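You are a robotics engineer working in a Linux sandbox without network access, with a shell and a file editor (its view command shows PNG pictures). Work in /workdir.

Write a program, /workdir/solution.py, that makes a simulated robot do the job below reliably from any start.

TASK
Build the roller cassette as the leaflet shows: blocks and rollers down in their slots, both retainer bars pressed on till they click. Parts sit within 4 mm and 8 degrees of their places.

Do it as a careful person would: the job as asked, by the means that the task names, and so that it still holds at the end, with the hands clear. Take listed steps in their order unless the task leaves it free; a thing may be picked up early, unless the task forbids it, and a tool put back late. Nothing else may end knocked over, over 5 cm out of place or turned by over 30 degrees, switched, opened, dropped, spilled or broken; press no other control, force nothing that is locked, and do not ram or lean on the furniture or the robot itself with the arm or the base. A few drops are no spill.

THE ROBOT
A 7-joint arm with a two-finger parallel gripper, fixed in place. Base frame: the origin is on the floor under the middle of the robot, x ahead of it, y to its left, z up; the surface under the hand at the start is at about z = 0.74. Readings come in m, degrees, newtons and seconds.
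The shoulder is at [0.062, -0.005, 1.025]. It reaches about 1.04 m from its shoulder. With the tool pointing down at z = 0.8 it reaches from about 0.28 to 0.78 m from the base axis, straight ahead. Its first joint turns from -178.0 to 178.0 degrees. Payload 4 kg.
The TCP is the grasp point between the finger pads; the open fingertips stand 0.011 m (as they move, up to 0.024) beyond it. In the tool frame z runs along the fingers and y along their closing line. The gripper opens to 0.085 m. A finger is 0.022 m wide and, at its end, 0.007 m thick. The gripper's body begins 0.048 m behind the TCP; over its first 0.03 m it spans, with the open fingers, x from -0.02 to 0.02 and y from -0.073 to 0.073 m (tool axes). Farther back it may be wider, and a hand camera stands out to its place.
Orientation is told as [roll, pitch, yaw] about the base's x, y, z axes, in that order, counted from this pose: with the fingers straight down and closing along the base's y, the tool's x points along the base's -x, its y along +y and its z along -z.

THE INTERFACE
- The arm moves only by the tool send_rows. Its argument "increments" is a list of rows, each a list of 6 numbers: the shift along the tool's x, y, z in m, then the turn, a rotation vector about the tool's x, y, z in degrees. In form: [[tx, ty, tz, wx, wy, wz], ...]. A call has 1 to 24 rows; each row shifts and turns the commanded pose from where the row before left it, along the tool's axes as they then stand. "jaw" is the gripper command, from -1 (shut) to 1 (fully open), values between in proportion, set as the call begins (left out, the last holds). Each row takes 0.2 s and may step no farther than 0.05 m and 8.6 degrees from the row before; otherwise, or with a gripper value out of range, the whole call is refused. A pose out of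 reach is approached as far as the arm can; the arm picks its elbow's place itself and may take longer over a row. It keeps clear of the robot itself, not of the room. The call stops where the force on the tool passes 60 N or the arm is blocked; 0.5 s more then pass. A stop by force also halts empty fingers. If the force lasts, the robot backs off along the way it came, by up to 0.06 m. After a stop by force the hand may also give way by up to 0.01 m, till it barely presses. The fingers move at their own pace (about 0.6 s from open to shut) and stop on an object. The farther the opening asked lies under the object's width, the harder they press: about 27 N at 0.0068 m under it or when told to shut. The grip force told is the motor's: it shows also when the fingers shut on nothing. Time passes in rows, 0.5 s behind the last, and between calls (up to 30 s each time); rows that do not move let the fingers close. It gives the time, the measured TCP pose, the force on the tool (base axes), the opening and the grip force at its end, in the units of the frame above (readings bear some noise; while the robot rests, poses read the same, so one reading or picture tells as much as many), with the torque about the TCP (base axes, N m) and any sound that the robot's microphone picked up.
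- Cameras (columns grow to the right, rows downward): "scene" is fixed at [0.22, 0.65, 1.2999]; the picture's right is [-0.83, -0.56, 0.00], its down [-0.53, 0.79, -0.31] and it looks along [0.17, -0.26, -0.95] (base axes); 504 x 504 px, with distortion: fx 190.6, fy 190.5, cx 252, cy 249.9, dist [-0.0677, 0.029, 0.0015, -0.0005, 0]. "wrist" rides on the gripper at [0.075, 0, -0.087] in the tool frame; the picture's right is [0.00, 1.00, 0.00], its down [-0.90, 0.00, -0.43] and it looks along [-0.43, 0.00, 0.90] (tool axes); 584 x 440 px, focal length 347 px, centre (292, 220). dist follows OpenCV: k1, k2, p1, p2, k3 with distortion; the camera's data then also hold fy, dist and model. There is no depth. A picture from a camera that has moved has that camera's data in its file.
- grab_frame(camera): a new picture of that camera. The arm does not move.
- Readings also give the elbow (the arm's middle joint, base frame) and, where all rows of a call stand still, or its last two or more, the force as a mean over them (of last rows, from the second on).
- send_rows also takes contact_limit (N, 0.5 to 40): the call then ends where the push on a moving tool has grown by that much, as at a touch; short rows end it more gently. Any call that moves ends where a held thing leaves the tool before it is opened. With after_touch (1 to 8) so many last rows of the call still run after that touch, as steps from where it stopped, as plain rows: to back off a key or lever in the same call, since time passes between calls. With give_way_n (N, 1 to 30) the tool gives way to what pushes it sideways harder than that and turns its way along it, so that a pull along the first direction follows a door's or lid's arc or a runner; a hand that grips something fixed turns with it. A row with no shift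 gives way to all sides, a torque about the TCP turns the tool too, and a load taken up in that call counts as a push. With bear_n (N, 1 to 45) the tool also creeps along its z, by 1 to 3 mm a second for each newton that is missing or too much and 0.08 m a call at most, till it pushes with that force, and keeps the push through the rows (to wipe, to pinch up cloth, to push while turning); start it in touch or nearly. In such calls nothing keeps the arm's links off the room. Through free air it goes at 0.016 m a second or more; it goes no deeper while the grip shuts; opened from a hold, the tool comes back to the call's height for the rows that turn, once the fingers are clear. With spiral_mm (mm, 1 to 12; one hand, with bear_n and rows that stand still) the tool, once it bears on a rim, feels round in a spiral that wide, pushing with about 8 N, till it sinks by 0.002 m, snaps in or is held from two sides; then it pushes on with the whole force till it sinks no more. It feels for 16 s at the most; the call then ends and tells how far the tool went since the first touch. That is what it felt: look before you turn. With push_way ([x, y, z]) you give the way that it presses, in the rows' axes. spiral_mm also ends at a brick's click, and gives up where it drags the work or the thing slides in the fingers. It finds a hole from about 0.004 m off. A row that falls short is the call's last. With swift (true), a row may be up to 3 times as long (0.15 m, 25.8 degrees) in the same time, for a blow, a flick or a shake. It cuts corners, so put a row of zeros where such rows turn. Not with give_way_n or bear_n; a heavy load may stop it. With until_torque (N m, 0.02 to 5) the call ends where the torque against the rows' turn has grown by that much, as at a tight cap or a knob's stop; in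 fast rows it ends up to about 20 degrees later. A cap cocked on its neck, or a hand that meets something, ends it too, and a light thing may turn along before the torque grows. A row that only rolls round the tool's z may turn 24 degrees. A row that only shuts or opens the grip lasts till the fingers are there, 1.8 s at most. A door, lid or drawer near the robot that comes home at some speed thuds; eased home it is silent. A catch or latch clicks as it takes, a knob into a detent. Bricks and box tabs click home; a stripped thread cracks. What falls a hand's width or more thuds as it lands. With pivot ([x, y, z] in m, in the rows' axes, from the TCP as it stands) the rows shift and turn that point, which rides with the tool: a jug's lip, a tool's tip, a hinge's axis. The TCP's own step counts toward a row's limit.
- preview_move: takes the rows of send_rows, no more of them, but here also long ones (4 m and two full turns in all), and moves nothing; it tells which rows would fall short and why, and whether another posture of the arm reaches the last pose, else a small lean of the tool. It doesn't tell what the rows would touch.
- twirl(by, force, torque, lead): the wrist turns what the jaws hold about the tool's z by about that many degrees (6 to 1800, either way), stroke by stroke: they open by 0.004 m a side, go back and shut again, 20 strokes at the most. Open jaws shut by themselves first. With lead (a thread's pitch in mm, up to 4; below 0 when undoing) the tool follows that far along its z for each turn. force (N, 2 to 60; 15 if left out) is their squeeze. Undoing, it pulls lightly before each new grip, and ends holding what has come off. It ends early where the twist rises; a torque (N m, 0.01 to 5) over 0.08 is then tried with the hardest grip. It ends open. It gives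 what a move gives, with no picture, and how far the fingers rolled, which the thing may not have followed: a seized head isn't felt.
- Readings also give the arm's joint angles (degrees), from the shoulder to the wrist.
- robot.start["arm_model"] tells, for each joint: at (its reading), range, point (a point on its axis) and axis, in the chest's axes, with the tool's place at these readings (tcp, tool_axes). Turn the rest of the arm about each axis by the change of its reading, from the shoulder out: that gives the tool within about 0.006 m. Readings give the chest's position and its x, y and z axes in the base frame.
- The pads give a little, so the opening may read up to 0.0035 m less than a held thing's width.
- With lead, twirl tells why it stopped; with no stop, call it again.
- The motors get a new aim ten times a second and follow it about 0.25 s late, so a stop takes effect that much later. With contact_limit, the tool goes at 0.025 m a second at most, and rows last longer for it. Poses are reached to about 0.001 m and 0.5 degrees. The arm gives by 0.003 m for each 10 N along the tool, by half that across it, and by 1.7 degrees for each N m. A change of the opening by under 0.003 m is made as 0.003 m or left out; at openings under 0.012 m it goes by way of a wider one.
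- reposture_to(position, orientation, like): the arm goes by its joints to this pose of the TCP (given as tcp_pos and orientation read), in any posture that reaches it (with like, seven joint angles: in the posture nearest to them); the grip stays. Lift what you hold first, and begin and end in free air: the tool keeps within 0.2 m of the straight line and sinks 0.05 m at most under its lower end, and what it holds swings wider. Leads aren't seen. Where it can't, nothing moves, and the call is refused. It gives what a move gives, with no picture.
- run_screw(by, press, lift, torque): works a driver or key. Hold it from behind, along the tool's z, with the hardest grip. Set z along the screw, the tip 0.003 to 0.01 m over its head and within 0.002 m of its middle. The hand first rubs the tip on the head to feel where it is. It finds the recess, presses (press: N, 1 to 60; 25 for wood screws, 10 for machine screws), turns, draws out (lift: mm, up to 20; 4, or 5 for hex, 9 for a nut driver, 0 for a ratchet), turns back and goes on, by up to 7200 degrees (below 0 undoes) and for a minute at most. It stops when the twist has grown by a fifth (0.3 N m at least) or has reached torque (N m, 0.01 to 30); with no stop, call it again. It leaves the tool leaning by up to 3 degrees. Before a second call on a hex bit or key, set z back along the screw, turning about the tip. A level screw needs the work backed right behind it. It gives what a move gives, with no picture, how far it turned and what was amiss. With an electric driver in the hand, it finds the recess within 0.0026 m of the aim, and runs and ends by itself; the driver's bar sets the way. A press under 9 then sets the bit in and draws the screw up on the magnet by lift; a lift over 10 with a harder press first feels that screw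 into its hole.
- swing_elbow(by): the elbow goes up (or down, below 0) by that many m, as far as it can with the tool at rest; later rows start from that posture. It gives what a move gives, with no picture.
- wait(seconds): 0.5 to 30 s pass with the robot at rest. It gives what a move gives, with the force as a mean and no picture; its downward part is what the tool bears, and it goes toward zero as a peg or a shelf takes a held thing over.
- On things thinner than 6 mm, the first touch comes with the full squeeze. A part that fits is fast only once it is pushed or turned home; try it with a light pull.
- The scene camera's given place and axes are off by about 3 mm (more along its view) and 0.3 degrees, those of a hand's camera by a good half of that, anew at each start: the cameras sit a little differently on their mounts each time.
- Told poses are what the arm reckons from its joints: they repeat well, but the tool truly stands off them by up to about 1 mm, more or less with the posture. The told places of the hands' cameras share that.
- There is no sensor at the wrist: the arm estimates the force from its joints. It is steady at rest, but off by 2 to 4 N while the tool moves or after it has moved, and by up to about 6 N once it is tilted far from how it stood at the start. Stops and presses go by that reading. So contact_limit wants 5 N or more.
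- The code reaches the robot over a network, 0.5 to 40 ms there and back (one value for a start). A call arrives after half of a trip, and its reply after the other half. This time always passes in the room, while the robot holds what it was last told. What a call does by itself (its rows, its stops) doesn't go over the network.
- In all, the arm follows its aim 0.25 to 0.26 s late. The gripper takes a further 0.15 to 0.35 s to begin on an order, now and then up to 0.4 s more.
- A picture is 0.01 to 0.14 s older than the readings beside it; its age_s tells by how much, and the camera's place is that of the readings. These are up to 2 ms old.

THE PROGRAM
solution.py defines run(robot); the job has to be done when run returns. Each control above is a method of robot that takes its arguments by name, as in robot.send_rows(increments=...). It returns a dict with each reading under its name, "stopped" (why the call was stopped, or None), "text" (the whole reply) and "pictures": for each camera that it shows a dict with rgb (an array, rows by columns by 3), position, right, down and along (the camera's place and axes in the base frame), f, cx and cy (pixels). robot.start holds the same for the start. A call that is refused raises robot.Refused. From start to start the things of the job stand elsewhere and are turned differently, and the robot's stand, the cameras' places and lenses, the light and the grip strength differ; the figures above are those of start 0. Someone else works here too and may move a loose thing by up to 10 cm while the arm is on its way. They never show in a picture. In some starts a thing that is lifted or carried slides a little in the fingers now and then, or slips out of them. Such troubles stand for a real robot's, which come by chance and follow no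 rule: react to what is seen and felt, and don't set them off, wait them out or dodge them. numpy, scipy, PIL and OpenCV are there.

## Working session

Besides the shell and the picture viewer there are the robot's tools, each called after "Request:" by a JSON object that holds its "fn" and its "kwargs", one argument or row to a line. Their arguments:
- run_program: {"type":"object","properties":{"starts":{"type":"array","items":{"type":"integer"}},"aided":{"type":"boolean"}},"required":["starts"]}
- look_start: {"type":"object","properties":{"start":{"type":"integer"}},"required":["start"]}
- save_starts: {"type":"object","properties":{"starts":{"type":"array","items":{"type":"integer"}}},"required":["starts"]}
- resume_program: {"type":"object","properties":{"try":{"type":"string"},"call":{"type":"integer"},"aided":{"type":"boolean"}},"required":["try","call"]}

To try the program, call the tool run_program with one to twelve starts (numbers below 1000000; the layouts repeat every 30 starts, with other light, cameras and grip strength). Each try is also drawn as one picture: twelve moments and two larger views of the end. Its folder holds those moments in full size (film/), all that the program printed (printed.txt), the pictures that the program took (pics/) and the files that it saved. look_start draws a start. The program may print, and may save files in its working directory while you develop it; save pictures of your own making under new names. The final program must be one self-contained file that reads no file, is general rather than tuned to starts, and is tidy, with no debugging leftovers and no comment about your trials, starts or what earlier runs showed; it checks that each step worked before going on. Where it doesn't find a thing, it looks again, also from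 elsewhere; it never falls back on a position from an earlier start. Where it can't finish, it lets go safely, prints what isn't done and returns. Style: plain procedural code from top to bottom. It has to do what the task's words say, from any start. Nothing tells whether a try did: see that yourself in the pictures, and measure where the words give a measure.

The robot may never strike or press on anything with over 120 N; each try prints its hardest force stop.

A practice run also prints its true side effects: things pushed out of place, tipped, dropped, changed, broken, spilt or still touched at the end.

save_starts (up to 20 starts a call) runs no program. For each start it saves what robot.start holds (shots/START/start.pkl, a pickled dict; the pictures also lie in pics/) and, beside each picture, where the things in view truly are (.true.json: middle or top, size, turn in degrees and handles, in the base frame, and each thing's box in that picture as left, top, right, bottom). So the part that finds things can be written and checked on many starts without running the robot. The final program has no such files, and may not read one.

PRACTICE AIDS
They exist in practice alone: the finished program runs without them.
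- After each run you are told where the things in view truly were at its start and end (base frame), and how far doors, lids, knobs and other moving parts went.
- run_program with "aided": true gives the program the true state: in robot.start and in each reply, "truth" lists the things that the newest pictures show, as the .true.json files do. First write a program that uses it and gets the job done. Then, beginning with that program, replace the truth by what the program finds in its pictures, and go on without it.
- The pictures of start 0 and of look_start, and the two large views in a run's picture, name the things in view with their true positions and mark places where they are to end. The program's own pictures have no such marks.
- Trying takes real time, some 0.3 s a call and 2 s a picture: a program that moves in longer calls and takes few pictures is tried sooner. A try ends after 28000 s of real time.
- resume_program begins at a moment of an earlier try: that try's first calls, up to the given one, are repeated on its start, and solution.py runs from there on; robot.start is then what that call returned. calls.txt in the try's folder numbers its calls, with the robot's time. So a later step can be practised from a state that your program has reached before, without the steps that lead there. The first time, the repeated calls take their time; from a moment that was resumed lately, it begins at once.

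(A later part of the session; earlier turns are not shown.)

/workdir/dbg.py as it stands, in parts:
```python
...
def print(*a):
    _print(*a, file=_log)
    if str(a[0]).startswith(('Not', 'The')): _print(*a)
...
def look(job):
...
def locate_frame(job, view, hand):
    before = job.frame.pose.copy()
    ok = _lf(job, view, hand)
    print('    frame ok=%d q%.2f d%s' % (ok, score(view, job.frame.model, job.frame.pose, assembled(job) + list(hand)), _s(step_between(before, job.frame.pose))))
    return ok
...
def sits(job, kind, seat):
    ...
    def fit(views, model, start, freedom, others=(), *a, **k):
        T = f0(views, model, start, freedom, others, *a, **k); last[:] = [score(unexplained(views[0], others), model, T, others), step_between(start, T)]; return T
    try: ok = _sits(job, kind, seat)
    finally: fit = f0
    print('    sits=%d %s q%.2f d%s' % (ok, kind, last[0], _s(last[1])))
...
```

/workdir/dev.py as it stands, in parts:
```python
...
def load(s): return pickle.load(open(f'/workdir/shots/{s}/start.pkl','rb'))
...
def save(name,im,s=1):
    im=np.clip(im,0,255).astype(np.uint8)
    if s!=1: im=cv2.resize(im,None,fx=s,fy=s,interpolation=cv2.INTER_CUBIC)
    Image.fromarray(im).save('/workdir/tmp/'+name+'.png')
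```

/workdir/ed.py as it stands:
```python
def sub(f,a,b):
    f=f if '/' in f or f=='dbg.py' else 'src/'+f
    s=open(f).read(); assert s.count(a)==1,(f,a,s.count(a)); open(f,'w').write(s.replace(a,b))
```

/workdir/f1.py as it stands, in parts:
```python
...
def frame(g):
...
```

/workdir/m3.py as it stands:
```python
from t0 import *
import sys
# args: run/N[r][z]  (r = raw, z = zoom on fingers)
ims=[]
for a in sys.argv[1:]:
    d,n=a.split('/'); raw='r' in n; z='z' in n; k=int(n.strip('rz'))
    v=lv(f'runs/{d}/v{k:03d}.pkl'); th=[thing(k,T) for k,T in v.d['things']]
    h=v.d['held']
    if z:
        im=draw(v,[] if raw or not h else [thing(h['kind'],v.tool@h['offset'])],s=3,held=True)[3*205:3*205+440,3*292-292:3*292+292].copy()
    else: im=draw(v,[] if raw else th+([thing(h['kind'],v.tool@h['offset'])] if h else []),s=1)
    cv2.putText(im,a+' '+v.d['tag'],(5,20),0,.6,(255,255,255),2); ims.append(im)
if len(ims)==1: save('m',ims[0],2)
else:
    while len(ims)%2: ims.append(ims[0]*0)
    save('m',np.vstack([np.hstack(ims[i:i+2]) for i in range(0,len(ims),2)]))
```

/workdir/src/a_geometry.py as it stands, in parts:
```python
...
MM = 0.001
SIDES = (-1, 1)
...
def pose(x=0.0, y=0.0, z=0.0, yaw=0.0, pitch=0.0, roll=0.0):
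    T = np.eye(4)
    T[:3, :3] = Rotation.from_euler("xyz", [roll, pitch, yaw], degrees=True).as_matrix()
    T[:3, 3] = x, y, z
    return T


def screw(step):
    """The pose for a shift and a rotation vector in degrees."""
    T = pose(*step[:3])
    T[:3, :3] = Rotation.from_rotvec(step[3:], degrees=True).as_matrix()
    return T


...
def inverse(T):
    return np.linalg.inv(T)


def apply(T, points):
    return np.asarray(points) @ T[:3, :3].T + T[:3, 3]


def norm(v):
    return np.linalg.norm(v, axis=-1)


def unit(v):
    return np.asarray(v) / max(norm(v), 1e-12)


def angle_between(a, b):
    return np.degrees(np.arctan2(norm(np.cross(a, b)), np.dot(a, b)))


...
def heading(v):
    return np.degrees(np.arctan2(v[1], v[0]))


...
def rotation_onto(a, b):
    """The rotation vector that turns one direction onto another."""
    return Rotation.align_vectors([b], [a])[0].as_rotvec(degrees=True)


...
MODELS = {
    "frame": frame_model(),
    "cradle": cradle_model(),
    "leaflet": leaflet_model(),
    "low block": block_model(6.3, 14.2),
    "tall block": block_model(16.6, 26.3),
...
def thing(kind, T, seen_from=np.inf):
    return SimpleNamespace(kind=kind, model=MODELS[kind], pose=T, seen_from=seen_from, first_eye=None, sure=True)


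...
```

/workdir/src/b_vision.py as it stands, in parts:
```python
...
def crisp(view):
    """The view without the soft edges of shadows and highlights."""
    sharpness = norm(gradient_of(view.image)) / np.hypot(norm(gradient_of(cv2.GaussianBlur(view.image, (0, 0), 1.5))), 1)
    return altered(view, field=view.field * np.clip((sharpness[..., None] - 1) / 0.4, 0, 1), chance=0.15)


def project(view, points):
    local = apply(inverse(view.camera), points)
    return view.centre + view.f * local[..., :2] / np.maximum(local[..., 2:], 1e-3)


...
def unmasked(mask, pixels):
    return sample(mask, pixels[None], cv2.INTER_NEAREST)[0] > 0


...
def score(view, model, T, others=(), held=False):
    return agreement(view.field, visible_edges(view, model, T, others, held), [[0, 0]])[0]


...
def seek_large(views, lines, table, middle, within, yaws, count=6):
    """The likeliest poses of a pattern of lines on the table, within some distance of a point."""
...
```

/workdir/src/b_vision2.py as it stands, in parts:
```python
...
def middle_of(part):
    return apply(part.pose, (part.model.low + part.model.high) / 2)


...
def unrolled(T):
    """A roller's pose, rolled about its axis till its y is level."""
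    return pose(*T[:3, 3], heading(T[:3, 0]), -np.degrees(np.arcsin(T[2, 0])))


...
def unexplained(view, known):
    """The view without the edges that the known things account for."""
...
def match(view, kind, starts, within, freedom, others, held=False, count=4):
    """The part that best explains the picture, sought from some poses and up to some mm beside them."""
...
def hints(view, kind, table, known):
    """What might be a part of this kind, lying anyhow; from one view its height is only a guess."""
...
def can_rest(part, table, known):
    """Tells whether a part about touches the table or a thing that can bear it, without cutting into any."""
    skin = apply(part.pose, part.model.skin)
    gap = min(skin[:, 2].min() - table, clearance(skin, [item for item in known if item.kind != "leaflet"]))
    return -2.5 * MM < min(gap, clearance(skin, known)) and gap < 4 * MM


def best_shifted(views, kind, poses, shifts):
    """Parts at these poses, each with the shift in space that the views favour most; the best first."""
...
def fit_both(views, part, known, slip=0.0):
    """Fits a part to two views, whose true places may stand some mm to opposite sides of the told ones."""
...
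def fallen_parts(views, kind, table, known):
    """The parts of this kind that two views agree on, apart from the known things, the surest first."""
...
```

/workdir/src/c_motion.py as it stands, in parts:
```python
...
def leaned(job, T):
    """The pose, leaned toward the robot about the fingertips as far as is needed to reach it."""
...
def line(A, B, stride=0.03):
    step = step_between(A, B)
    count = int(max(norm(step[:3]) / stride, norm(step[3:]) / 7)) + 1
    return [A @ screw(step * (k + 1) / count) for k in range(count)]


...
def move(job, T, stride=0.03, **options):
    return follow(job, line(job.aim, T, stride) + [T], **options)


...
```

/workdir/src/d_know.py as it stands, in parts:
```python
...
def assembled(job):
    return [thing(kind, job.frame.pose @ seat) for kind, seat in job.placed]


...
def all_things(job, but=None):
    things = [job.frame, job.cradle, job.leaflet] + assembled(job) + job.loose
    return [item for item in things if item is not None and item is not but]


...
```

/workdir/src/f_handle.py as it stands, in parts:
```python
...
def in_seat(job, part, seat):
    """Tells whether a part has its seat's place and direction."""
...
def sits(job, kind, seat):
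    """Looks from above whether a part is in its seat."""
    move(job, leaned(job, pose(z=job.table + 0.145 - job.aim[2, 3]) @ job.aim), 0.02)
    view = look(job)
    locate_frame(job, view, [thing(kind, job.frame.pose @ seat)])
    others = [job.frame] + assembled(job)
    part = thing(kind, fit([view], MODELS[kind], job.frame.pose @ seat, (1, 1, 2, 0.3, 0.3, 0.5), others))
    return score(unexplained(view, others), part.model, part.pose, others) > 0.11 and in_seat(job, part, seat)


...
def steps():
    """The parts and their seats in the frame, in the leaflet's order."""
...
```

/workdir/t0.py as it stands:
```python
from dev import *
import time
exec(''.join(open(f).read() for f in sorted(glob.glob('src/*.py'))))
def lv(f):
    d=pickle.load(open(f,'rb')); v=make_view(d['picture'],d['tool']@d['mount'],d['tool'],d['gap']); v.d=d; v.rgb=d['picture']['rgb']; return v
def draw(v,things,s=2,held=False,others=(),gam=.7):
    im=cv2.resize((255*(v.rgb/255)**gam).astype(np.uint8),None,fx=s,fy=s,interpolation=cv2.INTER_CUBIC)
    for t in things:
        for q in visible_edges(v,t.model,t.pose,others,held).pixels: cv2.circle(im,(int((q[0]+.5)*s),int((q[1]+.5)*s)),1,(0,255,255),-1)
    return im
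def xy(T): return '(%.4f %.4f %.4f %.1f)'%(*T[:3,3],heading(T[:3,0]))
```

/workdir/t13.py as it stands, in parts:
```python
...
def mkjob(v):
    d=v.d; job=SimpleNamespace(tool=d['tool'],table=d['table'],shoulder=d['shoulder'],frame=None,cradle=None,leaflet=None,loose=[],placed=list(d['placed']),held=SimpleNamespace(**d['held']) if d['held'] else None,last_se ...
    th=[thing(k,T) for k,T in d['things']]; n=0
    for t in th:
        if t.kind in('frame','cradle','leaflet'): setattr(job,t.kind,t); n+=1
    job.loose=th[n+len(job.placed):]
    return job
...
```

```bash
cd /workdir && cat > t41.py <<'E'
from t13 import *
from multiprocessing import Pool
def one(f):
    d=pickle.load(open(f,'rb'))
    if d['tag']!='sits': return None
    v=lv(f); job=mkjob(v); n=len(job.placed); kind,seat=steps()[n]
    locate_frame(job,v,[thing(kind,job.frame.pose@seat)])
    others=[job.frame]+assembled(job); u=unexplained(v,others); M=MODELS[kind]
    T=fit([v],M,job.frame.pose@seat,(1,1,2,.3,.3,.5),others)
    q=score(u,M,T,others)
    t0=time.time()
    starts=[job.frame.pose@pose(z=r*MM)@seat@pose(roll=roll) for r in range(30,76,2) for roll in (-20,0,20)]
    p=match(u,kind,starts,6,(1,1,2,3,3,2),others,True)
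    rise=(inverse(job.frame.pose)@p.pose)[2,3]-seat[2,3]
    return f[5:-4],kind,q,p.quality,rise*1e3,time.time()-t0
if __name__=='__main__':
    fs=sorted(glob.glob('runs/02[567]*/v*.pkl'))
    R=[r for r in Pool(2).map(one,fs,chunksize=20) if r]
    R.sort(key=lambda r:r[2]-r[3])
    for r in R[:24]: print('%s %s q%.2f alt%.2f rise%.0f %.1fs'%r)
    print(len(R))
    for k in MODELS: print(k,np.sort([r[3] for r in R if r[1]==k])[-6:].round(2))
E
export OMP_NUM_THREADS=1 OPENBLAS_NUM_THREADS=1; time python t41.py | head -40
```

```text
027_start9/v051 tall block q0.05 alt0.39 rise50 0.3s
027_start7/v163 rubber roller q0.04 alt0.35 rise29 0.4s
027_start15/v055 tall block q0.15 alt0.41 rise47 0.3s
027_start7/v157 rubber roller q0.07 alt0.33 rise30 0.4s
027_start7/v183 rubber roller q0.08 alt0.34 rise30 0.4s
027_start7/v058 tall block q0.11 alt0.32 rise46 0.3s
027_start7/v193 rubber roller q0.13 alt0.33 rise32 0.4s
027_start7/v109 rubber roller q0.03 alt0.21 rise29 0.4s
027_start7/v085 rubber roller q0.05 alt0.21 rise32 0.4s
027_start7/v141 rubber roller q0.05 alt0.20 rise32 0.4s
027_start7/v125 rubber roller q0.05 alt0.19 rise30 0.4s
027_start7/v069 rubber roller q-0.02 alt0.12 rise68 0.3s
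027_start7/v093 rubber roller q0.06 alt0.20 rise31 0.4s
026_start60/v042 tall block q0.20 alt0.20 rise30 0.3s
027_start9/v049 tall block q0.26 alt0.26 rise37 0.4s
025_start47/v044 tall block q0.30 alt0.28 rise27 0.3s
026_start52/v064 retainer bar q0.44 alt0.41 rise35 0.2s
025_start44/v055 tall block q0.22 alt0.19 rise76 0.3s
025_start46/v044 tall block q0.18 alt0.15 rise69 0.3s
026_start53/v078 retainer bar q0.49 alt0.45 rise35 0.2s
026_start54/v041 tall block q0.21 alt0.17 rise74 0.3s
025_start44/v071 retainer bar q0.38 alt0.34 rise30 0.2s
025_start44/v041 tall block q0.19 alt0.14 rise70 0.3s
026_start51/v036 tall block q0.20 alt0.15 rise68 0.3s
454
frame []
cradle []
leaflet []
low block [0.23 0.23 0.25 0.25 0.25 0.31]
tall block [0.21 0.26 0.28 0.32 0.39 0.41]
metal roller [0.37 0.38 0.38 0.38 0.39 0.4 ]
rubber roller [0.28 0.28 0.33 0.33 0.34 0.35]
adhesive roll [0.29 0.3  0.3  0.3  0.3  0.36]
retainer bar [0.41 0.42 0.43 0.45 0.45 0.47]
real	1m59.900s
user	3m50.639s
sys	0m3.110s
```

```bash
cd /workdir && cat > e1.py <<'E'
from ed import sub
sub('f_handle.py','''    """Looks from above whether a part is in its seat."""
    move(job, leaned(job, pose(z=job.table + 0.145 - job.aim[2, 3]) @ job.aim), 0.02)
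    view = look(job)
    locate_frame(job, view, [thing(kind, job.frame.pose @ seat)])
    others = [job.frame] + assembled(job)
    part = thing(kind, fit([view], MODELS[kind], job.frame.pose @ seat, (1, 1, 2, 0.3, 0.3, 0.5), others))
    return score(unexplained(view, others), part.model, part.pose, others) > 0.11 and in_seat(job, part, seat)
''','''    """Looks from above whether a part is in its seat, and not caught higher up."""
    move(job, leaned(job, pose(z=job.table + 0.145 - job.aim[2, 3]) @ job.aim), 0.02)
    view = look(job)
    locate_frame(job, view, [thing(kind, job.frame.pose @ seat)])
    others, seated = [job.frame] + assembled(job), job.frame.pose @ seat
    part = thing(kind, fit([view], MODELS[kind], seated, (1, 1, 2, 0.3, 0.3, 0.5), others))
    view = unexplained(view, others)
    higher = [pose(z=rise * MM) @ seated @ pose(roll=roll) for rise, roll in product(range(30, 76, 2), (-20, 0, 20))]
    rival = match(view, kind, higher, 6, (1, 1, 2, 3, 3, 2), others, True)
    return score(view, part.model, part.pose, others) > max(0.11, rival.quality - 0.1) and in_seat(job, part, seat)
''')
sub('dbg.py','''T = f0(views, model, start, freedom, others, *a, **k); last[:] = [''','''T = f0(views, model, start, freedom, others, *a, **k)
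        if last: return T
        last[:] = [''')
E
cat ed.py; python e1.py; python m3.py 027_start12/32r 027_start12/33r 027_start9/95r 027_start9/96r; grep -n -A14 "INJECT drop rubber" runs/027_start15/log.txt | cut -c1-150 | tail -30
```

```text
def sub(f,a,b):
    f=f if '/' in f or f=='dbg.py' else 'src/'+f
    s=open(f).read(); assert s.count(a)==1,(f,a,s.count(a)); open(f,'w').write(s.replace(a,b))
316:    INJECT drop rubber roller in travel line_up (0.3844 0.4696 0.8937 y139.8)
317-    DROPPED (injected)
318-    set_jaw ok=1 t=921.7 miss[0.0 0.0 -0.0 -0.0 -0.0 -0.0] F[-2.0 -1.7 -1.2] gap30.0  
319- SEARCH rubber roller 2 1
320-  look v067 look_round t=926 J [39 46 -32 70 24 70 74] dev-16
321-  look v068 look_round t=935 J [61 42 11 71 -8 68 -84] dev6
322-    note_fallen 36.5s
323-  look v069 look_round t=968 J [59 44 12 55 -8 83 -85] dev5
324-  look v070 look_round t=976 J [43 46 -27 54 19 83 79] dev-11
325-    note_fallen 34.7s
326-  look v071 look_round t=1010 J [54 41 -32 69 21 76 76] dev-16
327-  look v072 look_round t=1018 J [75 37 10 71 -6 73 -85] dev5
328-    note_fallen 38.8s
329-  look v073 look_round t=1053 J [53 31 20 83 -11 68 -81] dev12
330-  look v074 look_round t=1061 J [26 33 -24 81 13 69 80] dev-14
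```

View /workdir/tmp/m.png

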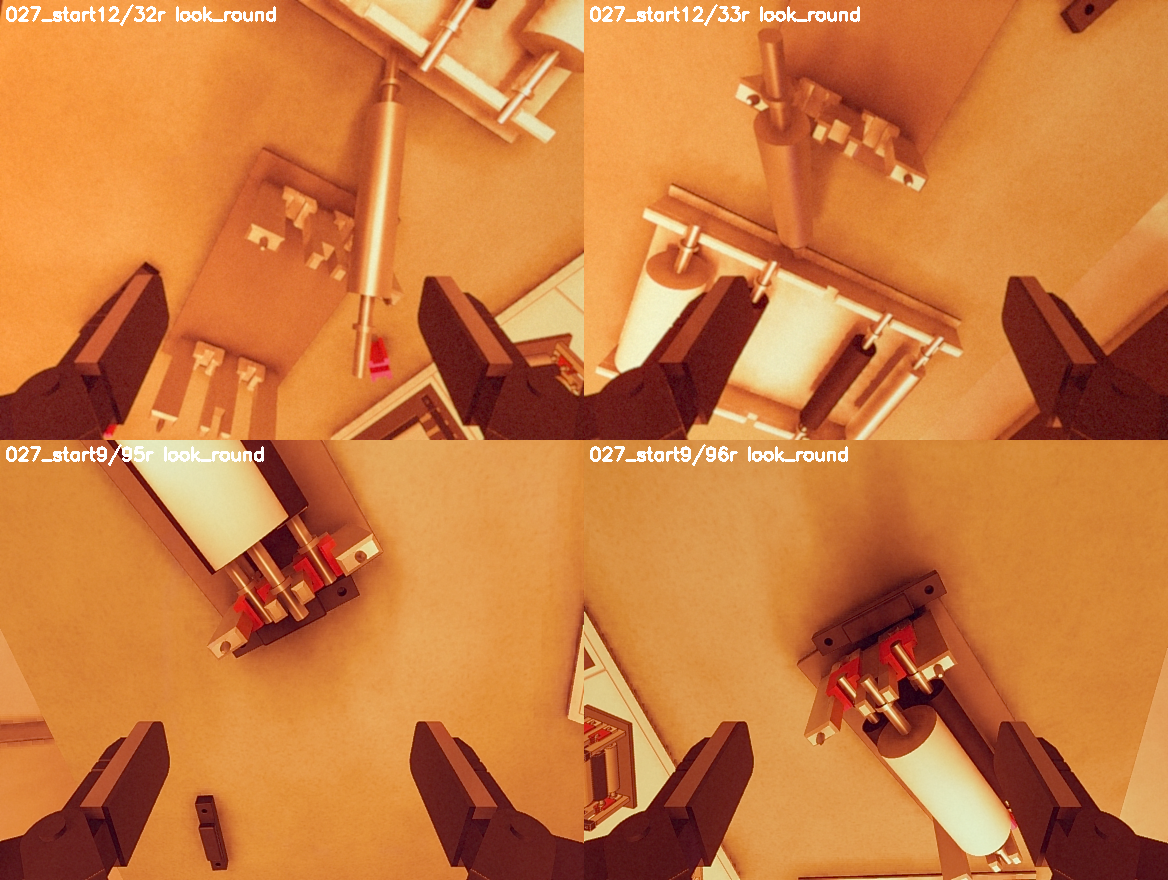

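```bash
cd /workdir && cat t18.py; python m3.py 027_start15/67r 027_start15/68r 027_start9/97r 027_start9/98r; grep -n -A12 "INJECT drop retainer" runs/027_start9/log.txt | cut -c1-150 | tail -16
```

```text
from t17 import *
import multiprocessing as mp
def one(c):
    run,ns,kind=c; t0=time.time()
    V=[lv(f'runs/{run}/v{k:03d}.pkl') for k in ns]; job=mkjob(V[1]); known=all_things(job)
    if not V[0].d['truth']: return ''
    T=[t for v in V for t in tr(v) if t['name'].split()[0]==kind.split()[0] and min([norm(middle_of(p)-t['centre']) for p in job.loose+assembled(job)])>.006]
    F=fallen_parts(V,kind,job.table,known); out=[]
    for p in F:
        if any(norm(middle_of(p)-middle_of(q))<.003 for q in out): continue
        out.append(p)
    s=''
    for p in out[:3]:
        e=min([norm(middle_of(p)-t['centre']) for t in T] or [9])
        s+=' | e%.0f q%.2f ev%.0f up%.1f'%(e*1e3,p.quality,p.evidence,p.pose[2,2])
    return '%s %d %s n%d z%s %.0fs%s'%(run,ns[0],kind[:3],len(T),T[0]['centre'][2] if T else '',time.time()-t0,s)
if __name__=='__main__':
    C=[c for c in cases() if all(a in c[2]+c[0] for a in sys.argv[1:])]
    with mp.Pool(2) as P:
        for r in P.imap(one,C): print(r,flush=True)
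461-  look v094 take t=1388 J [37 48 18 75 -15 58 28] dev9
462-    lower ok=1 t=1394.3 miss[0.0 0.0 0.2 0.0 -0.1 -0.2] F[0.2 -1.3 -1.3] gap27.8  
--
465:    INJECT drop retainer bar in travel line_up (0.5071 0.3650 0.9001 y67.9)
466-    DROPPED (injected)
467-    set_jaw ok=1 t=1404.6 miss[0.0 -0.0 0.0 -0.0 0.0 0.0] F[-0.1 -0.6 0.6] gap21.8  
468- SEARCH retainer bar 2 1
469-  look v095 look_round t=1410 J [39 43 -1 69 1 68 90] dev-1
470-  look v096 look_round t=1419 J [59 46 41 71 -30 73 -69] dev20
471-    note_fallen 29.5s
472-  look v097 look_round t=1452 J [71 43 40 66 -27 79 -72] dev19
473-  look v098 look_round t=1460 J [51 40 -2 65 1 75 89] dev-1
474-    note_fallen 26.2s
475-  look v099 look_round t=1491 J [42 43 3 51 -2 86 86] dev1
476-  look v100 look_round t=1500 J [56 46 41 52 -28 90 -80] dev16
477-    note_fallen 35.7s
```

View /workdir/tmp/m.png

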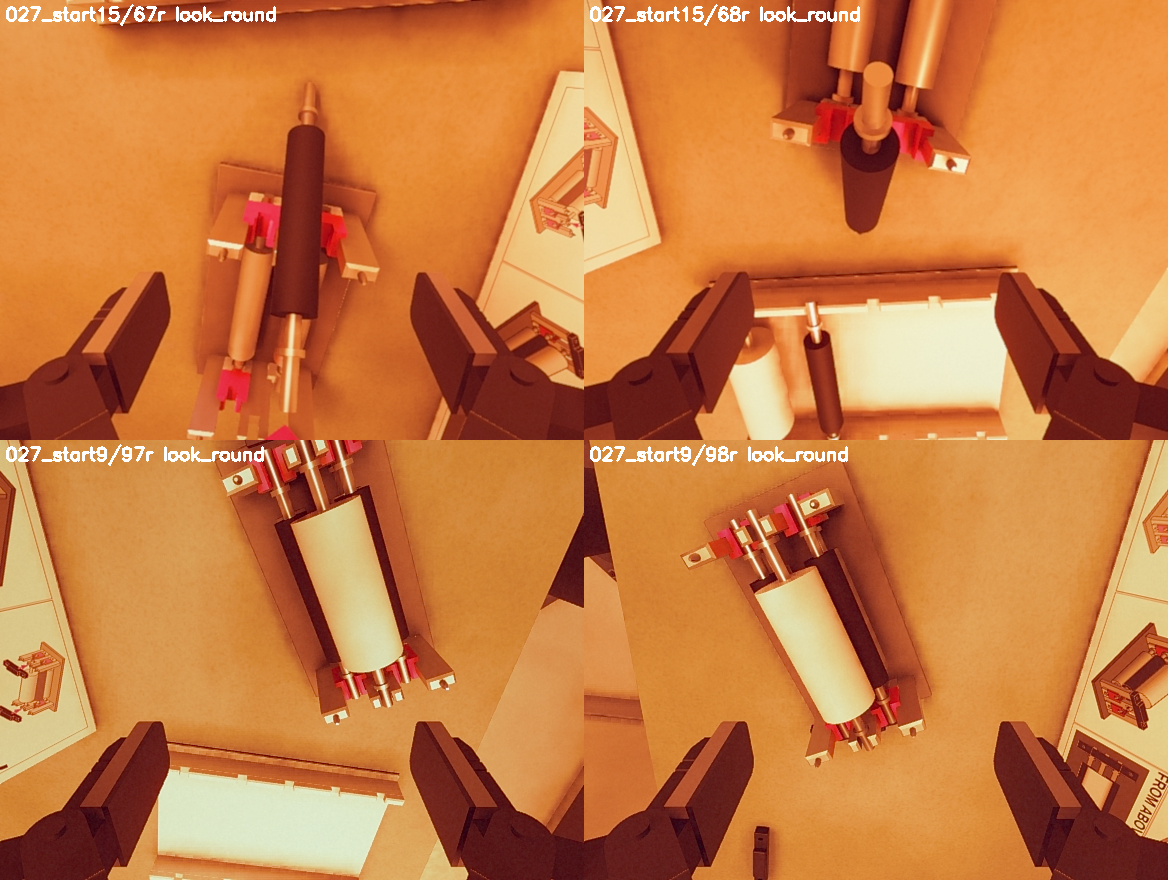

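```bash
cd /workdir && for d in runs/017* runs/024* runs/025* runs/026*; do awk -v d=$d '/^ take /{k=$2" "$3} /DROPPED in/{print d,k,$3,$4,$5,$6,$7}' $d/log.txt; done | head -40; ls -d runs/017* runs/024* runs/025* runs/026* | wc -l; cat t17.py | head -30
```

```text
runs/017_start32 low block move take (0.5497 0.3997 0.8180
runs/017_start32 low block travel line_up (0.3048 0.3232 0.8951
runs/024_start145 low block move take (0.6151 0.2209 0.8183
runs/025_start42 rubber roller travel line_up (0.0920 0.6749 0.8934
runs/025_start49 low block travel line_up (0.4176 0.4517 0.8927
runs/026_start53 low block move take (0.6076 0.0442 0.8182
runs/026_start53 rubber roller travel line_up (0.2306 0.5522 0.8931
runs/026_start53 adhesive roll travel line_up (0.2495 0.5788 0.8939
40
from t13 import *
def tr(v):
    T=v.d['truth']; return T['things'] if isinstance(T,dict) else T
def cases():
    for f in sorted(glob.glob('runs/01[3-9]*/log.txt')+glob.glob('runs/02*/log.txt')):
        L=open(f).read().split('\n'); kind=None
        for i,l in enumerate(L):
            if l.startswith(' SEARCH ') and 'done' not in l: kind=' '.join(l.split()[1:3])
            if 'note_fallen' in l:
                ns=[int(x.split()[1][1:]) for x in L[max(0,i-8):i] if 'look_round' in x][-2:]
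                yield f.split('/')[1],ns,kind
if __name__=='__main__':
  for run,n in (('013_start19',29),('013_start21',27)):
    V=[lv(f'runs/{run}/v{k:03d}.pkl') for k in (n,n+1)]; job=mkjob(V[1]); known=all_things(job); kind='metal roller'
    U=[unexplained(v,known) for v in V]
    for t in tr(V[0]):
        if t['name']==kind and clearance(np.array([t['centre']]),job.loose+assembled(job))>0:
            print(t)
            for sg in (-1,1):
                p=thing(kind,pose(*t['centre'],t['yaw'],sg*t['tilt']))
                F=thing(kind,fit(U,p.model,p.pose,(5,5,5,.01,8,8),known,spans=(3,2,1.5,1.5)))
                print('  true',[round(score(u,p.model,p.pose,known),2) for u in U],'fitted',xy(F.pose),[round(score(u,p.model,F.pose,known),2) for u in U],sum(evidence(u,F,known) for u in U))
    ims=[]
    for u,o in (U,U[::-1]):
        hs=sorted(hints(u,kind,job.table,known),key=lambda h:-h.evidence)
        for h in hs[:3]:
            print('  hint',xy(h.pose),'%.2f %.0f'%(h.quality,h.evidence),'|',*['%s %.0f;'%(xy(p.pose),sum(evidence(u,p,known) for u in U)) for p in triangulate(u,o,h,job.table,known)])
        ims.append(draw(u,hs[:1],s=1))
    save('m'+run[-2:],np.hstack(ims))
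```

```bash
cd /workdir && cat > t42.py <<'E'
from t13 import *
import multiprocessing as mp
C=[('027_start12',32,'metal roller',(0.224,0.607,0.805)),('027_start15',67,'rubber roller',(0.394,0.47,0.817)),('027_start9',95,'retainer bar',(0.506,0.362,0.759))]
def one(c):
    run,n,kind,m=c; t0=time.time()
    V=[lv(f'runs/{run}/v{k:03d}.pkl') for k in (n,n+1)]; job=mkjob(V[1]); known=all_things(job)
    F=fallen_parts(V,kind,job.table,known); s=''
    for p in F[:3]: s+='\n   e%.0f q%.2f ev%.0f tilt%.0f'%(norm(middle_of(p)-m)*1e3,p.quality,p.evidence,angle_between(p.pose[:3,2],[0,0,1]))
    ims=[]
    for v in V:
        H=sorted(hints(unexplained(v,known),kind,job.table,known),key=lambda h:-h.evidence)
        s+='\n  hints '+' '.join('%s q%.2f ev%.0f'%(xy(h.pose),h.quality,h.evidence) for h in H[:3])
        ims.append(draw(v,F[:1] or H[:1],s=1))
    return '%s %.0fs'%(run,time.time()-t0)+s,np.hstack(ims)
if __name__=='__main__':
    R=mp.Pool(2).map(one,[c for c in C if all(a in c[0] for a in sys.argv[1:])])
    for s,_ in R: print(s)
    save('m',np.vstack([i for _,i in R]))
E
export OMP_NUM_THREADS=1 OPENBLAS_NUM_THREADS=1; python t42.py | head -40
```

```text
027_start12 38s
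  hints (0.3155 0.6055 0.7503 169.6) q0.28 ev-4 (0.2742 0.6037 0.7502 163.5) q0.28 ev-5 (0.2744 0.6079 0.7904 167.1) q0.27 ev-9
  hints (-0.0241 0.6241 0.7504 135.6) q0.35 ev7 (-0.0064 0.6073 0.7503 136.7) q0.32 ev3 (0.0234 0.6110 0.7904 132.9) q0.32 ev3
027_start15 35s
  hints (0.5422 0.3720 0.7504 141.8) q0.25 ev-8 (0.4161 0.4519 0.7903 139.8) q0.26 ev-10 (0.5266 0.3842 0.7504 142.3) q0.24 ev-10
  hints (0.2333 0.5311 0.8353 62.3) q0.35 ev7 (0.1928 0.5878 0.7903 65.5) q0.30 ev-0 (0.2100 0.5022 0.8353 46.4) q0.27 ev-4
027_start9 29s
  hints (0.4684 0.3721 0.7565 73.9) q0.39 ev5 (0.4579 0.3818 0.7965 74.0) q0.35 ev4 (0.3984 0.1418 0.7385 135.4) q0.34 ev2
  hints (0.5952 0.6223 0.7565 21.0) q0.35 ev2 (0.4123 0.3955 0.8415 68.3) q0.32 ev2 (0.3019 0.4559 0.7465 -102.5) q0.30 ev-0
```

View /workdir/tmp/m.png

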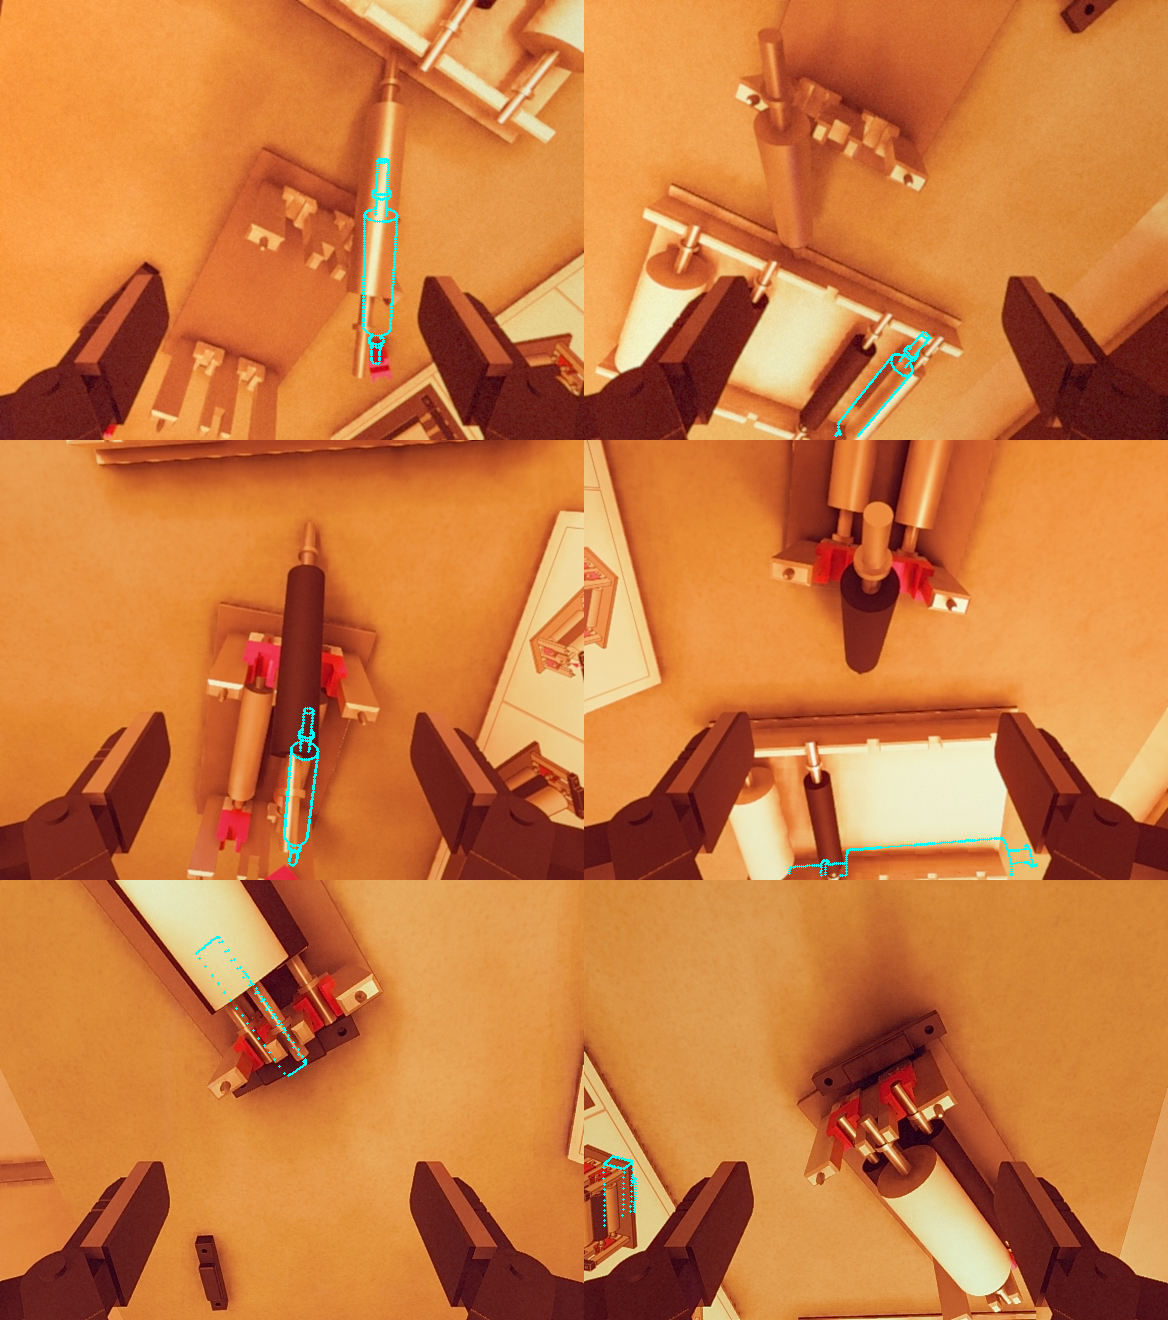

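```bash
cd /workdir && cat > t43.py <<'E'
from t13 import *
import multiprocessing as mp
def leaning(tilt):
    return pose(z=0.004 + 0.0973 * np.sin(np.radians(tilt)), pitch=tilt)
def leaning_rollers(views, kind, frame):
    """Rollers as they might lean on the frame, with one end on the table."""
    (_, half, thick), (_, end, thin) = MODELS[kind].rods[:2]
    shifts, found = MM * np.array(list(product(range(-6, 7, 2), repeat=3))), []
    for tilt in range(27, 66, 12):
        lines = []
        for x, side in product(np.linspace(-end, end, 19)[:-1] + end / 18, SIDES):
            y = side * (thick if abs(x) < half else thin)
            a, b = apply(leaning(tilt), [[x - end / 18, y, 0], [x + end / 18, y, 0]]) / MM
            lines.append((a[:2], b[:2], 10 * round((a[2] + b[2]) / 20)))
        for T in seek_large(views, lines, frame.pose[2, 3], frame.pose[:2, 3], 0.2, np.arange(0, 360, 4), 3):
            poses = [T @ pose(yaw=yaw) @ leaning(tilt + more) for yaw, more in product((-2, 0, 2), range(-6, 7, 2))]
            found += best_shifted(views, kind, poses, shifts)[:2]
    return found
C=[('027_start12',32,'metal roller',(0.224,0.607,0.805)),('027_start15',67,'rubber roller',(0.394,0.47,0.817)),('027_start12',34,'metal roller',(0.224,0.607,0.805)),('027_start15',69,'rubber roller',(0.394,0.47,0.817))]
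def one(c):
    run,n,kind,m=c; t0=time.time()
    V=[lv(f'runs/{run}/v{k:03d}.pkl') for k in (n,n+1)]; job=mkjob(V[1]); known=all_things(job)
    U=[unexplained(crisp(v),known) for v in V]
    L=leaning_rollers(U,kind,job.frame); s=' '+' '.join('%.0f'%(norm(middle_of(p)-m)*1e3) for p in L)
    F=sorted((fit_both(U,p,known) for p in L),key=lambda p:-p.evidence)
    F+=[fit_both(U,p,known,sl) for p,sl in product(F[:8],(-1.3,1.3))]; F.sort(key=lambda p:-p.evidence)
    for p in F[:3]: s+='\n   e%.0f q%.2f ev%.0f tilt%.0f rest%d'%(norm(middle_of(p)-m)*1e3,p.quality,p.evidence,angle_between(unrolled(p.pose)[:3,2],[0,0,1]),can_rest(p,job.table,known))
    return '%s %.0fs'%(run,time.time()-t0)+s,np.hstack([draw(v,F[:1],s=1) for v in V])
if __name__=='__main__':
    R=mp.Pool(2).map(one,C)
    for s,_ in R: print(s)
    save('m',np.vstack([i for _,i in R[:2]]))
    V=[lv(f'runs/027_start9/v{k:03d}.pkl') for k in (95,96)]; job=mkjob(V[1]); known=all_things(job); kind='retainer bar'
    U=[unexplained(crisp(v),known) for v in V]
    h=heading(job.frame.pose[:3,0])
    poses=[pose(0.506,0.362,0.759,h+y,p)@pose(z=-.009) for y in range(-20,21,2) for p in range(0,360,10)]
    for p in best_shifted(U,kind,poses,MM*np.array(list(product(range(-3,4),repeat=3))))[:3]:
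        p=fit_both(U,p,known); print((inverse(job.frame.pose)@p.pose).round(3)[:3].tolist(),'q%.2f ev%.0f'%(p.quality,p.evidence),[round(score(u,p.model,p.pose,known),2) for u in U],can_rest(p,job.table,known))
E
export OMP_NUM_THREADS=1 OPENBLAS_NUM_THREADS=1; python t43.py | head -40
```

```text
027_start12 19s 121 118 141 142 105 105 134 130 131 130 72 81 73 73 74 69 73 75 81 92 87 87 89 86
   e140 q0.12 ev1 tilt26 rest1
   e141 q0.13 ev0 tilt25 rest1
   e140 q0.09 ev-3 tilt24 rest0
027_start15 18s 118 117 155 152 117 117 147 145 154 155 183 187 101 96 127 120 101 103 100 98 105 104 111 108
   e145 q0.15 ev5 tilt41 rest0
   e155 q0.15 ev4 tilt22 rest0
   e153 q0.15 ev2 tilt21 rest0
027_start12 19s 243 243 227 224 211 211 239 227 215 211 194 194 237 237 209 216 197 185 208 205 192 192 215 226
   e193 q0.28 ev27 tilt69 rest0
   e193 q0.00 ev27 tilt67 rest0
   e193 q0.12 ev27 tilt66 rest0
027_start15 20s 105 109 94 93 276 269 232 237 231 228 237 239 267 273 105 105 264 264 93 93 89 88 107 106
   e106 q0.21 ev17 tilt34 rest0
   e108 q0.20 ev15 tilt31 rest0
   e105 q0.18 ev14 tilt35 rest0
[[0.976, 0.125, 0.175, -0.113], [-0.125, 0.992, -0.014, 0.018], [-0.176, -0.009, 0.984, 0.011]] q0.32 ev25 [np.float64(0.32), np.float64(0.32)] True
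[[0.975, 0.123, 0.182, -0.113], [-0.118, 0.992, -0.04, 0.018], [-0.186, 0.018, 0.982, 0.011]] q0.27 ev24 [np.float64(0.39), np.float64(0.27)] True
[[0.982, 0.071, 0.175, -0.113], [-0.076, 0.997, 0.023, 0.017], [-0.173, -0.036, 0.984, 0.01]] q0.30 ev27 [np.float64(0.37), np.float64(0.3)] True
```

View /workdir/tmp/m.png

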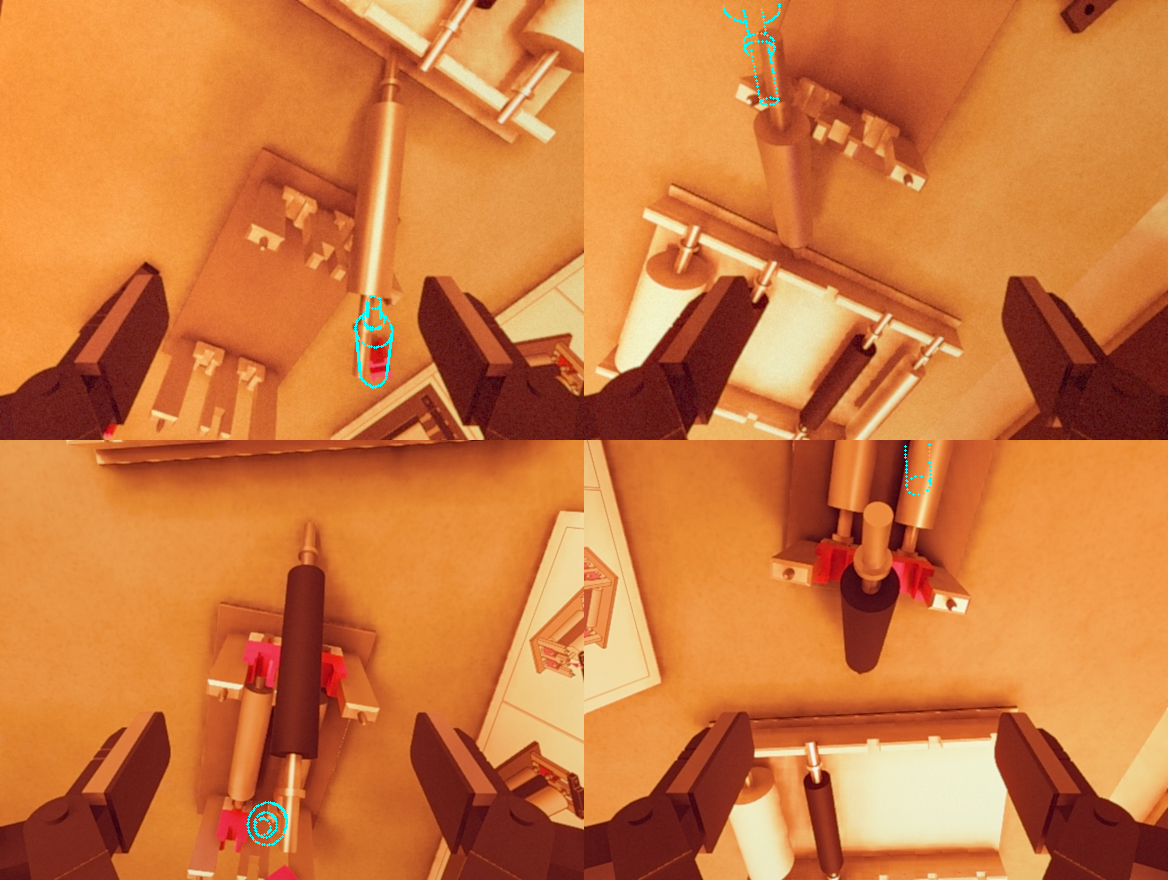

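```bash
cd /workdir && for d in runs/015* runs/016* runs/017* runs/024* runs/025* runs/026*; do awk -v d=$d '/^ take /{k=$0} /DROPPED in/{print d; print "  ",substr(k,1,60); print "  ",substr($0,1,150); f=1} f&&/FALLEN|SEARCH done/{print "  ",$0; f=0}' $d/log.txt; done | head -70
```

```text
runs/015_start26
    take adhesive roll (0.1444 0.7278 0.7685 y-32.2) up1.0 r0.7
       DROPPED in move take (0.1424 0.7248 0.8316 y147.9) gap31.6 None stopped in row 4: the held thing left the tool; the commanded pose is now the me
       FALLEN adhesive roll (0.1439 0.7278 0.7675 y147.7) [0.1439 0.7278 0.7675] up1.0 q0.42 ev163
runs/015_start28
    take low block (0.4841 0.0745 0.7386 y123.9) up1.0 r0.430 a
       DROPPED in travel line_up (0.4908 0.1571 0.8936 y34.7) gap0.0 thud stopped in row 8: the held thing left the tool; the commanded pose is now the m
       FALLEN low block (0.5058 0.2463 0.7395 y156.9) [0.5057 0.2462 0.7466] up1.0 q0.59 ev134
runs/016_start6
    take low block (0.4176 0.5836 0.7490 y42.0) up1.0 r0.685 ax
       DROPPED in lower put_down (0.5241 0.4440 0.7773 y-3.8) gap0.0 None stopped in row 5: the held thing left the tool; the commanded pose is now the m
       FALLEN low block (0.5469 0.4427 0.7517 y-6.6) [0.5471 0.4427 0.7446] up-1.0 q0.62 ev79
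runs/017_start32
    take low block (0.5509 0.3964 0.7385 y28.9) up1.0 r0.631 ax
       DROPPED in move take (0.5497 0.3997 0.8180 y118.5) gap0.0 None stopped in row 4: the held thing left the tool; the commanded pose is now the me
       FALLEN low block (0.5464 0.4062 0.7387 y32.1) [0.5462 0.4061 0.7458] up1.0 q0.57 ev111
runs/017_start32
    take low block (0.5464 0.4062 0.7387 y32.1) up1.0 r0.634 ax
       DROPPED in travel line_up (0.3048 0.3232 0.8951 y132.6) gap0.0 thud stopped in row 15: the held thing left the tool; the commanded pose is now the
       FALLEN low block (0.3645 0.3573 0.7583 y151.7) [0.3641 0.3644 0.7585] up0.0 q0.55 ev89
runs/024_start145
    take low block (0.6147 0.2235 0.7391 y-1.5) up1.0 r0.598 ax
       DROPPED in move take (0.6151 0.2209 0.8183 y88.6) gap0.0 None stopped in row 4: the held thing left the tool; the commanded pose is now the me
       FALLEN low block (0.6633 0.2328 0.7397 y125.8) [0.6631 0.2326 0.7468] up1.0 q0.52 ev111
runs/025_start42
    take rubber roller (0.0964 0.7181 0.7689 y-44.5) up1.0 r0.7
       DROPPED in travel line_up (0.0920 0.6749 0.8934 y135.6) gap0.0 None stopped in row 4: the held thing left the tool; the commanded pose is now the 
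       FALLEN rubber roller (0.0972 0.7170 0.7673 y135.6) [0.0972 0.7170 0.7673] up1.0 q0.61 ev210
runs/025_start49
    take low block (0.5672 0.1058 0.7390 y110.5) up1.0 r0.518 a
       DROPPED in travel line_up (0.4176 0.4517 0.8927 y47.2) gap0.0 None stopped in row 18: the held thing left the tool; the commanded pose is now the 
       FALLEN low block (0.4504 0.4248 0.7488 y122.7) [0.4508 0.4245 0.7559] up1.0 q0.46 ev124
runs/026_start53
    take low block (0.6056 0.0410 0.7385 y149.0) up1.0 r0.547 a
       DROPPED in move take (0.6076 0.0442 0.8182 y59.5) gap0.0 None stopped in row 4: the held thing left the tool; the commanded pose is now the me
       FALLEN low block (0.6138 0.0536 0.7501 y151.2) [0.6172 0.0598 0.7503] up0.0 q0.51 ev67
runs/026_start53
    take rubber roller (0.2165 0.5779 0.7680 y-49.0) up1.0 r0.5
       DROPPED in travel line_up (0.2306 0.5522 0.8931 y130.3) gap0.0 thud stopped in row 4: the held thing left the tool; the commanded pose is now the 
       FALLEN rubber roller (0.2173 0.5764 0.7671 y131.0) [0.2173 0.5764 0.7671] up1.0 q0.51 ev182
runs/026_start53
    take adhesive roll (0.2618 0.6173 0.7689 y-48.7) up1.0 r0.6
       DROPPED in travel line_up (0.2495 0.5788 0.8939 y131.2) gap0.0 None stopped in row 5: the held thing left the tool; the commanded pose is now the 
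       FALLEN adhesive roll (0.2607 0.6174 0.7683 y130.9) [0.2607 0.6174 0.7683] up1.0 q0.42 ev174
```

```bash
cd /workdir && cat > t43.py <<'E'
from t13 import *
import multiprocessing as mp
from itertools import combinations
from scipy.ndimage import maximum_filter
def straight_edges(view, count=16):
    """The normals of the planes that pass through the camera and the view's longest straight edges."""
    rows, columns = np.nonzero(view.free * (norm(view.field) > 0.2))
    pixels, angles = np.c_[columns, rows] - view.centre, np.radians(np.arange(0, 180, 0.5))
    votes = np.array([np.bincount((pixels @ [np.cos(a), np.sin(a)] + 500.5).astype(int),
                                  (view.field[rows, columns] @ [np.cos(2 * a), np.sin(2 * a)]).clip(0) ** 4, 1000)
                      for a in angles])
    votes = gaussian_filter(votes, 1)
    peaks = np.argsort(-votes * (votes == maximum_filter(votes, 11)), axis=None)[:count]
    return [view.camera[:3, :3] @ unit([np.cos(angles[k]), np.sin(angles[k]), (500 - offset) / view.f])
            for k, offset in zip(*np.unravel_index(peaks, votes.shape))]
def sloping_rollers(view, kind, table):
    """Rollers at any slope whose flanks would be two of the view's straight edges."""
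    found, thick = [], MODELS[kind].rods[0, 2]
    for (a, b), side in product(combinations(straight_edges(view), 2), SIDES):
        axis = unit(np.cross(a, b))
        foot = view.camera[:3, 3] + np.linalg.solve([a, b, axis], [side * thick, -side * np.sign(a @ b) * thick, 0])
        T = unrolled(pose(*foot) @ screw(np.r_[0, 0, 0, rotation_onto([1, 0, 0], axis)]))
        slides = [T @ pose(x) for x in np.arange(-0.3, 0.3, 0.004)]
        starts = [U for U in slides if 0.08 * abs(axis[2]) < U[2, 3] - table < 0.11 and unmasked(view.free, project(view, U[None, :3, 3]))[0]]
        if starts and abs(axis[2]) > 0.2:
            found.append(match(view, kind, starts, 0, (5, 5, 5, 0.01, 8, 8), (), count=2))
    return found
C=[('027_start12',32,'metal roller',(0.224,0.607,0.805)),('027_start15',67,'rubber roller',(0.394,0.47,0.817)),('027_start12',34,'metal roller',(0.224,0.607,0.805)),('027_start15',69,'rubber roller',(0.394,0.47,0.817))]
def one(c):
    run,n,kind,m=c; t0=time.time(); s=''; ims=[]
    V=[lv(f'runs/{run}/v{k:03d}.pkl') for k in (n,n+1)]; job=mkjob(V[1]); known=all_things(job)
    for v in V:
      for u in (unexplained(v,known),unexplained(crisp(v),known)):
        t0=time.time(); L=sorted(sloping_rollers(u,kind,job.table),key=lambda p:-p.evidence)
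        s+='\n  n%d %.0fs'%(len(L),time.time()-t0)+''.join(' | e%.0f q%.2f ev%.0f tilt%.0f'%(norm(middle_of(p)-m)*1e3,p.quality,p.evidence,angle_between(unrolled(p.pose)[:3,2],[0,0,1])) for p in L[:3])
      im=draw(v,L[:1],s=1)
      for nn in straight_edges(u):
        l=v.camera[:3,:3].T@nn; c=v.centre-l[2]*v.f*l[:2]/(l[:2]@l[:2]); d=np.array([-l[1],l[0]])*900
        cv2.line(im,(c-d).astype(int).tolist(),(c+d).astype(int).tolist(),(0,255,0),1)
      ims.append(im)
    return run+s,np.hstack(ims)
if __name__=='__main__':
    R=mp.Pool(2).map(one,C)
    for s,_ in R: print(s)
    save('m',np.vstack([i for _,i in R[:2]]))
E
export OMP_NUM_THREADS=1 OPENBLAS_NUM_THREADS=1; python t43.py | head -40
```

```text
027_start12
  n147 10s | e98 q0.57 ev14 tilt70 | e100 q0.56 ev14 tilt70 | e98 q0.55 ev14 tilt70
  n160 12s | e99 q0.57 ev24 tilt70 | e98 q0.51 ev20 tilt70 | e95 q0.40 ev19 tilt71
  n153 9s | e87 q0.25 ev-7 tilt49 | e32 q0.24 ev-9 tilt54 | e73 q0.22 ev-10 tilt50
  n115 9s | e56 q0.28 ev11 tilt52 | e56 q0.28 ev11 tilt52 | e56 q0.28 ev11 tilt52
027_start15
  n116 9s | e1 q0.55 ev74 tilt49 | e68 q0.31 ev3 tilt86 | e25 q0.30 ev1 tilt79
  n133 11s | e1 q0.49 ev103 tilt49 | e178 q0.41 ev22 tilt68 | e187 q0.34 ev18 tilt74
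  n92 6s | e1 q0.79 ev95 tilt50 | e74 q0.57 ev27 tilt65 | e69 q0.50 ev25 tilt55
  n104 8s | e1 q0.69 ev105 tilt50 | e17 q0.32 ev34 tilt44 | e47 q0.22 ev12 tilt55
027_start12
  n50 5s | e42 q0.17 ev-6 tilt45 | e106 q0.17 ev-14 tilt43 | e104 q0.16 ev-15 tilt43
  n59 4s | e276 q0.28 ev10 tilt53 | e125 q0.20 ev7 tilt32 | e276 q0.17 ev3 tilt53
  n81 7s | e175 q0.37 ev8 tilt50 | e174 q0.34 ev5 tilt47 | e182 q0.21 ev-2 tilt47
  n98 7s | e171 q0.23 ev9 tilt47 | e181 q0.22 ev8 tilt47 | e170 q0.20 ev6 tilt47
027_start15
  n75 6s | e1 q0.71 ev66 tilt50 | e78 q0.45 ev21 tilt58 | e82 q0.45 ev19 tilt66
  n77 6s | e1 q0.62 ev76 tilt50 | e148 q0.23 ev12 tilt65 | e9 q0.23 ev10 tilt57
  n92 6s | e2 q0.61 ev72 tilt49 | e109 q0.36 ev10 tilt15 | e140 q0.26 ev-5 tilt60
  n111 6s | e2 q0.45 ev69 tilt52 | e38 q0.20 ev10 tilt25 | e153 q0.21 ev8 tilt64
```

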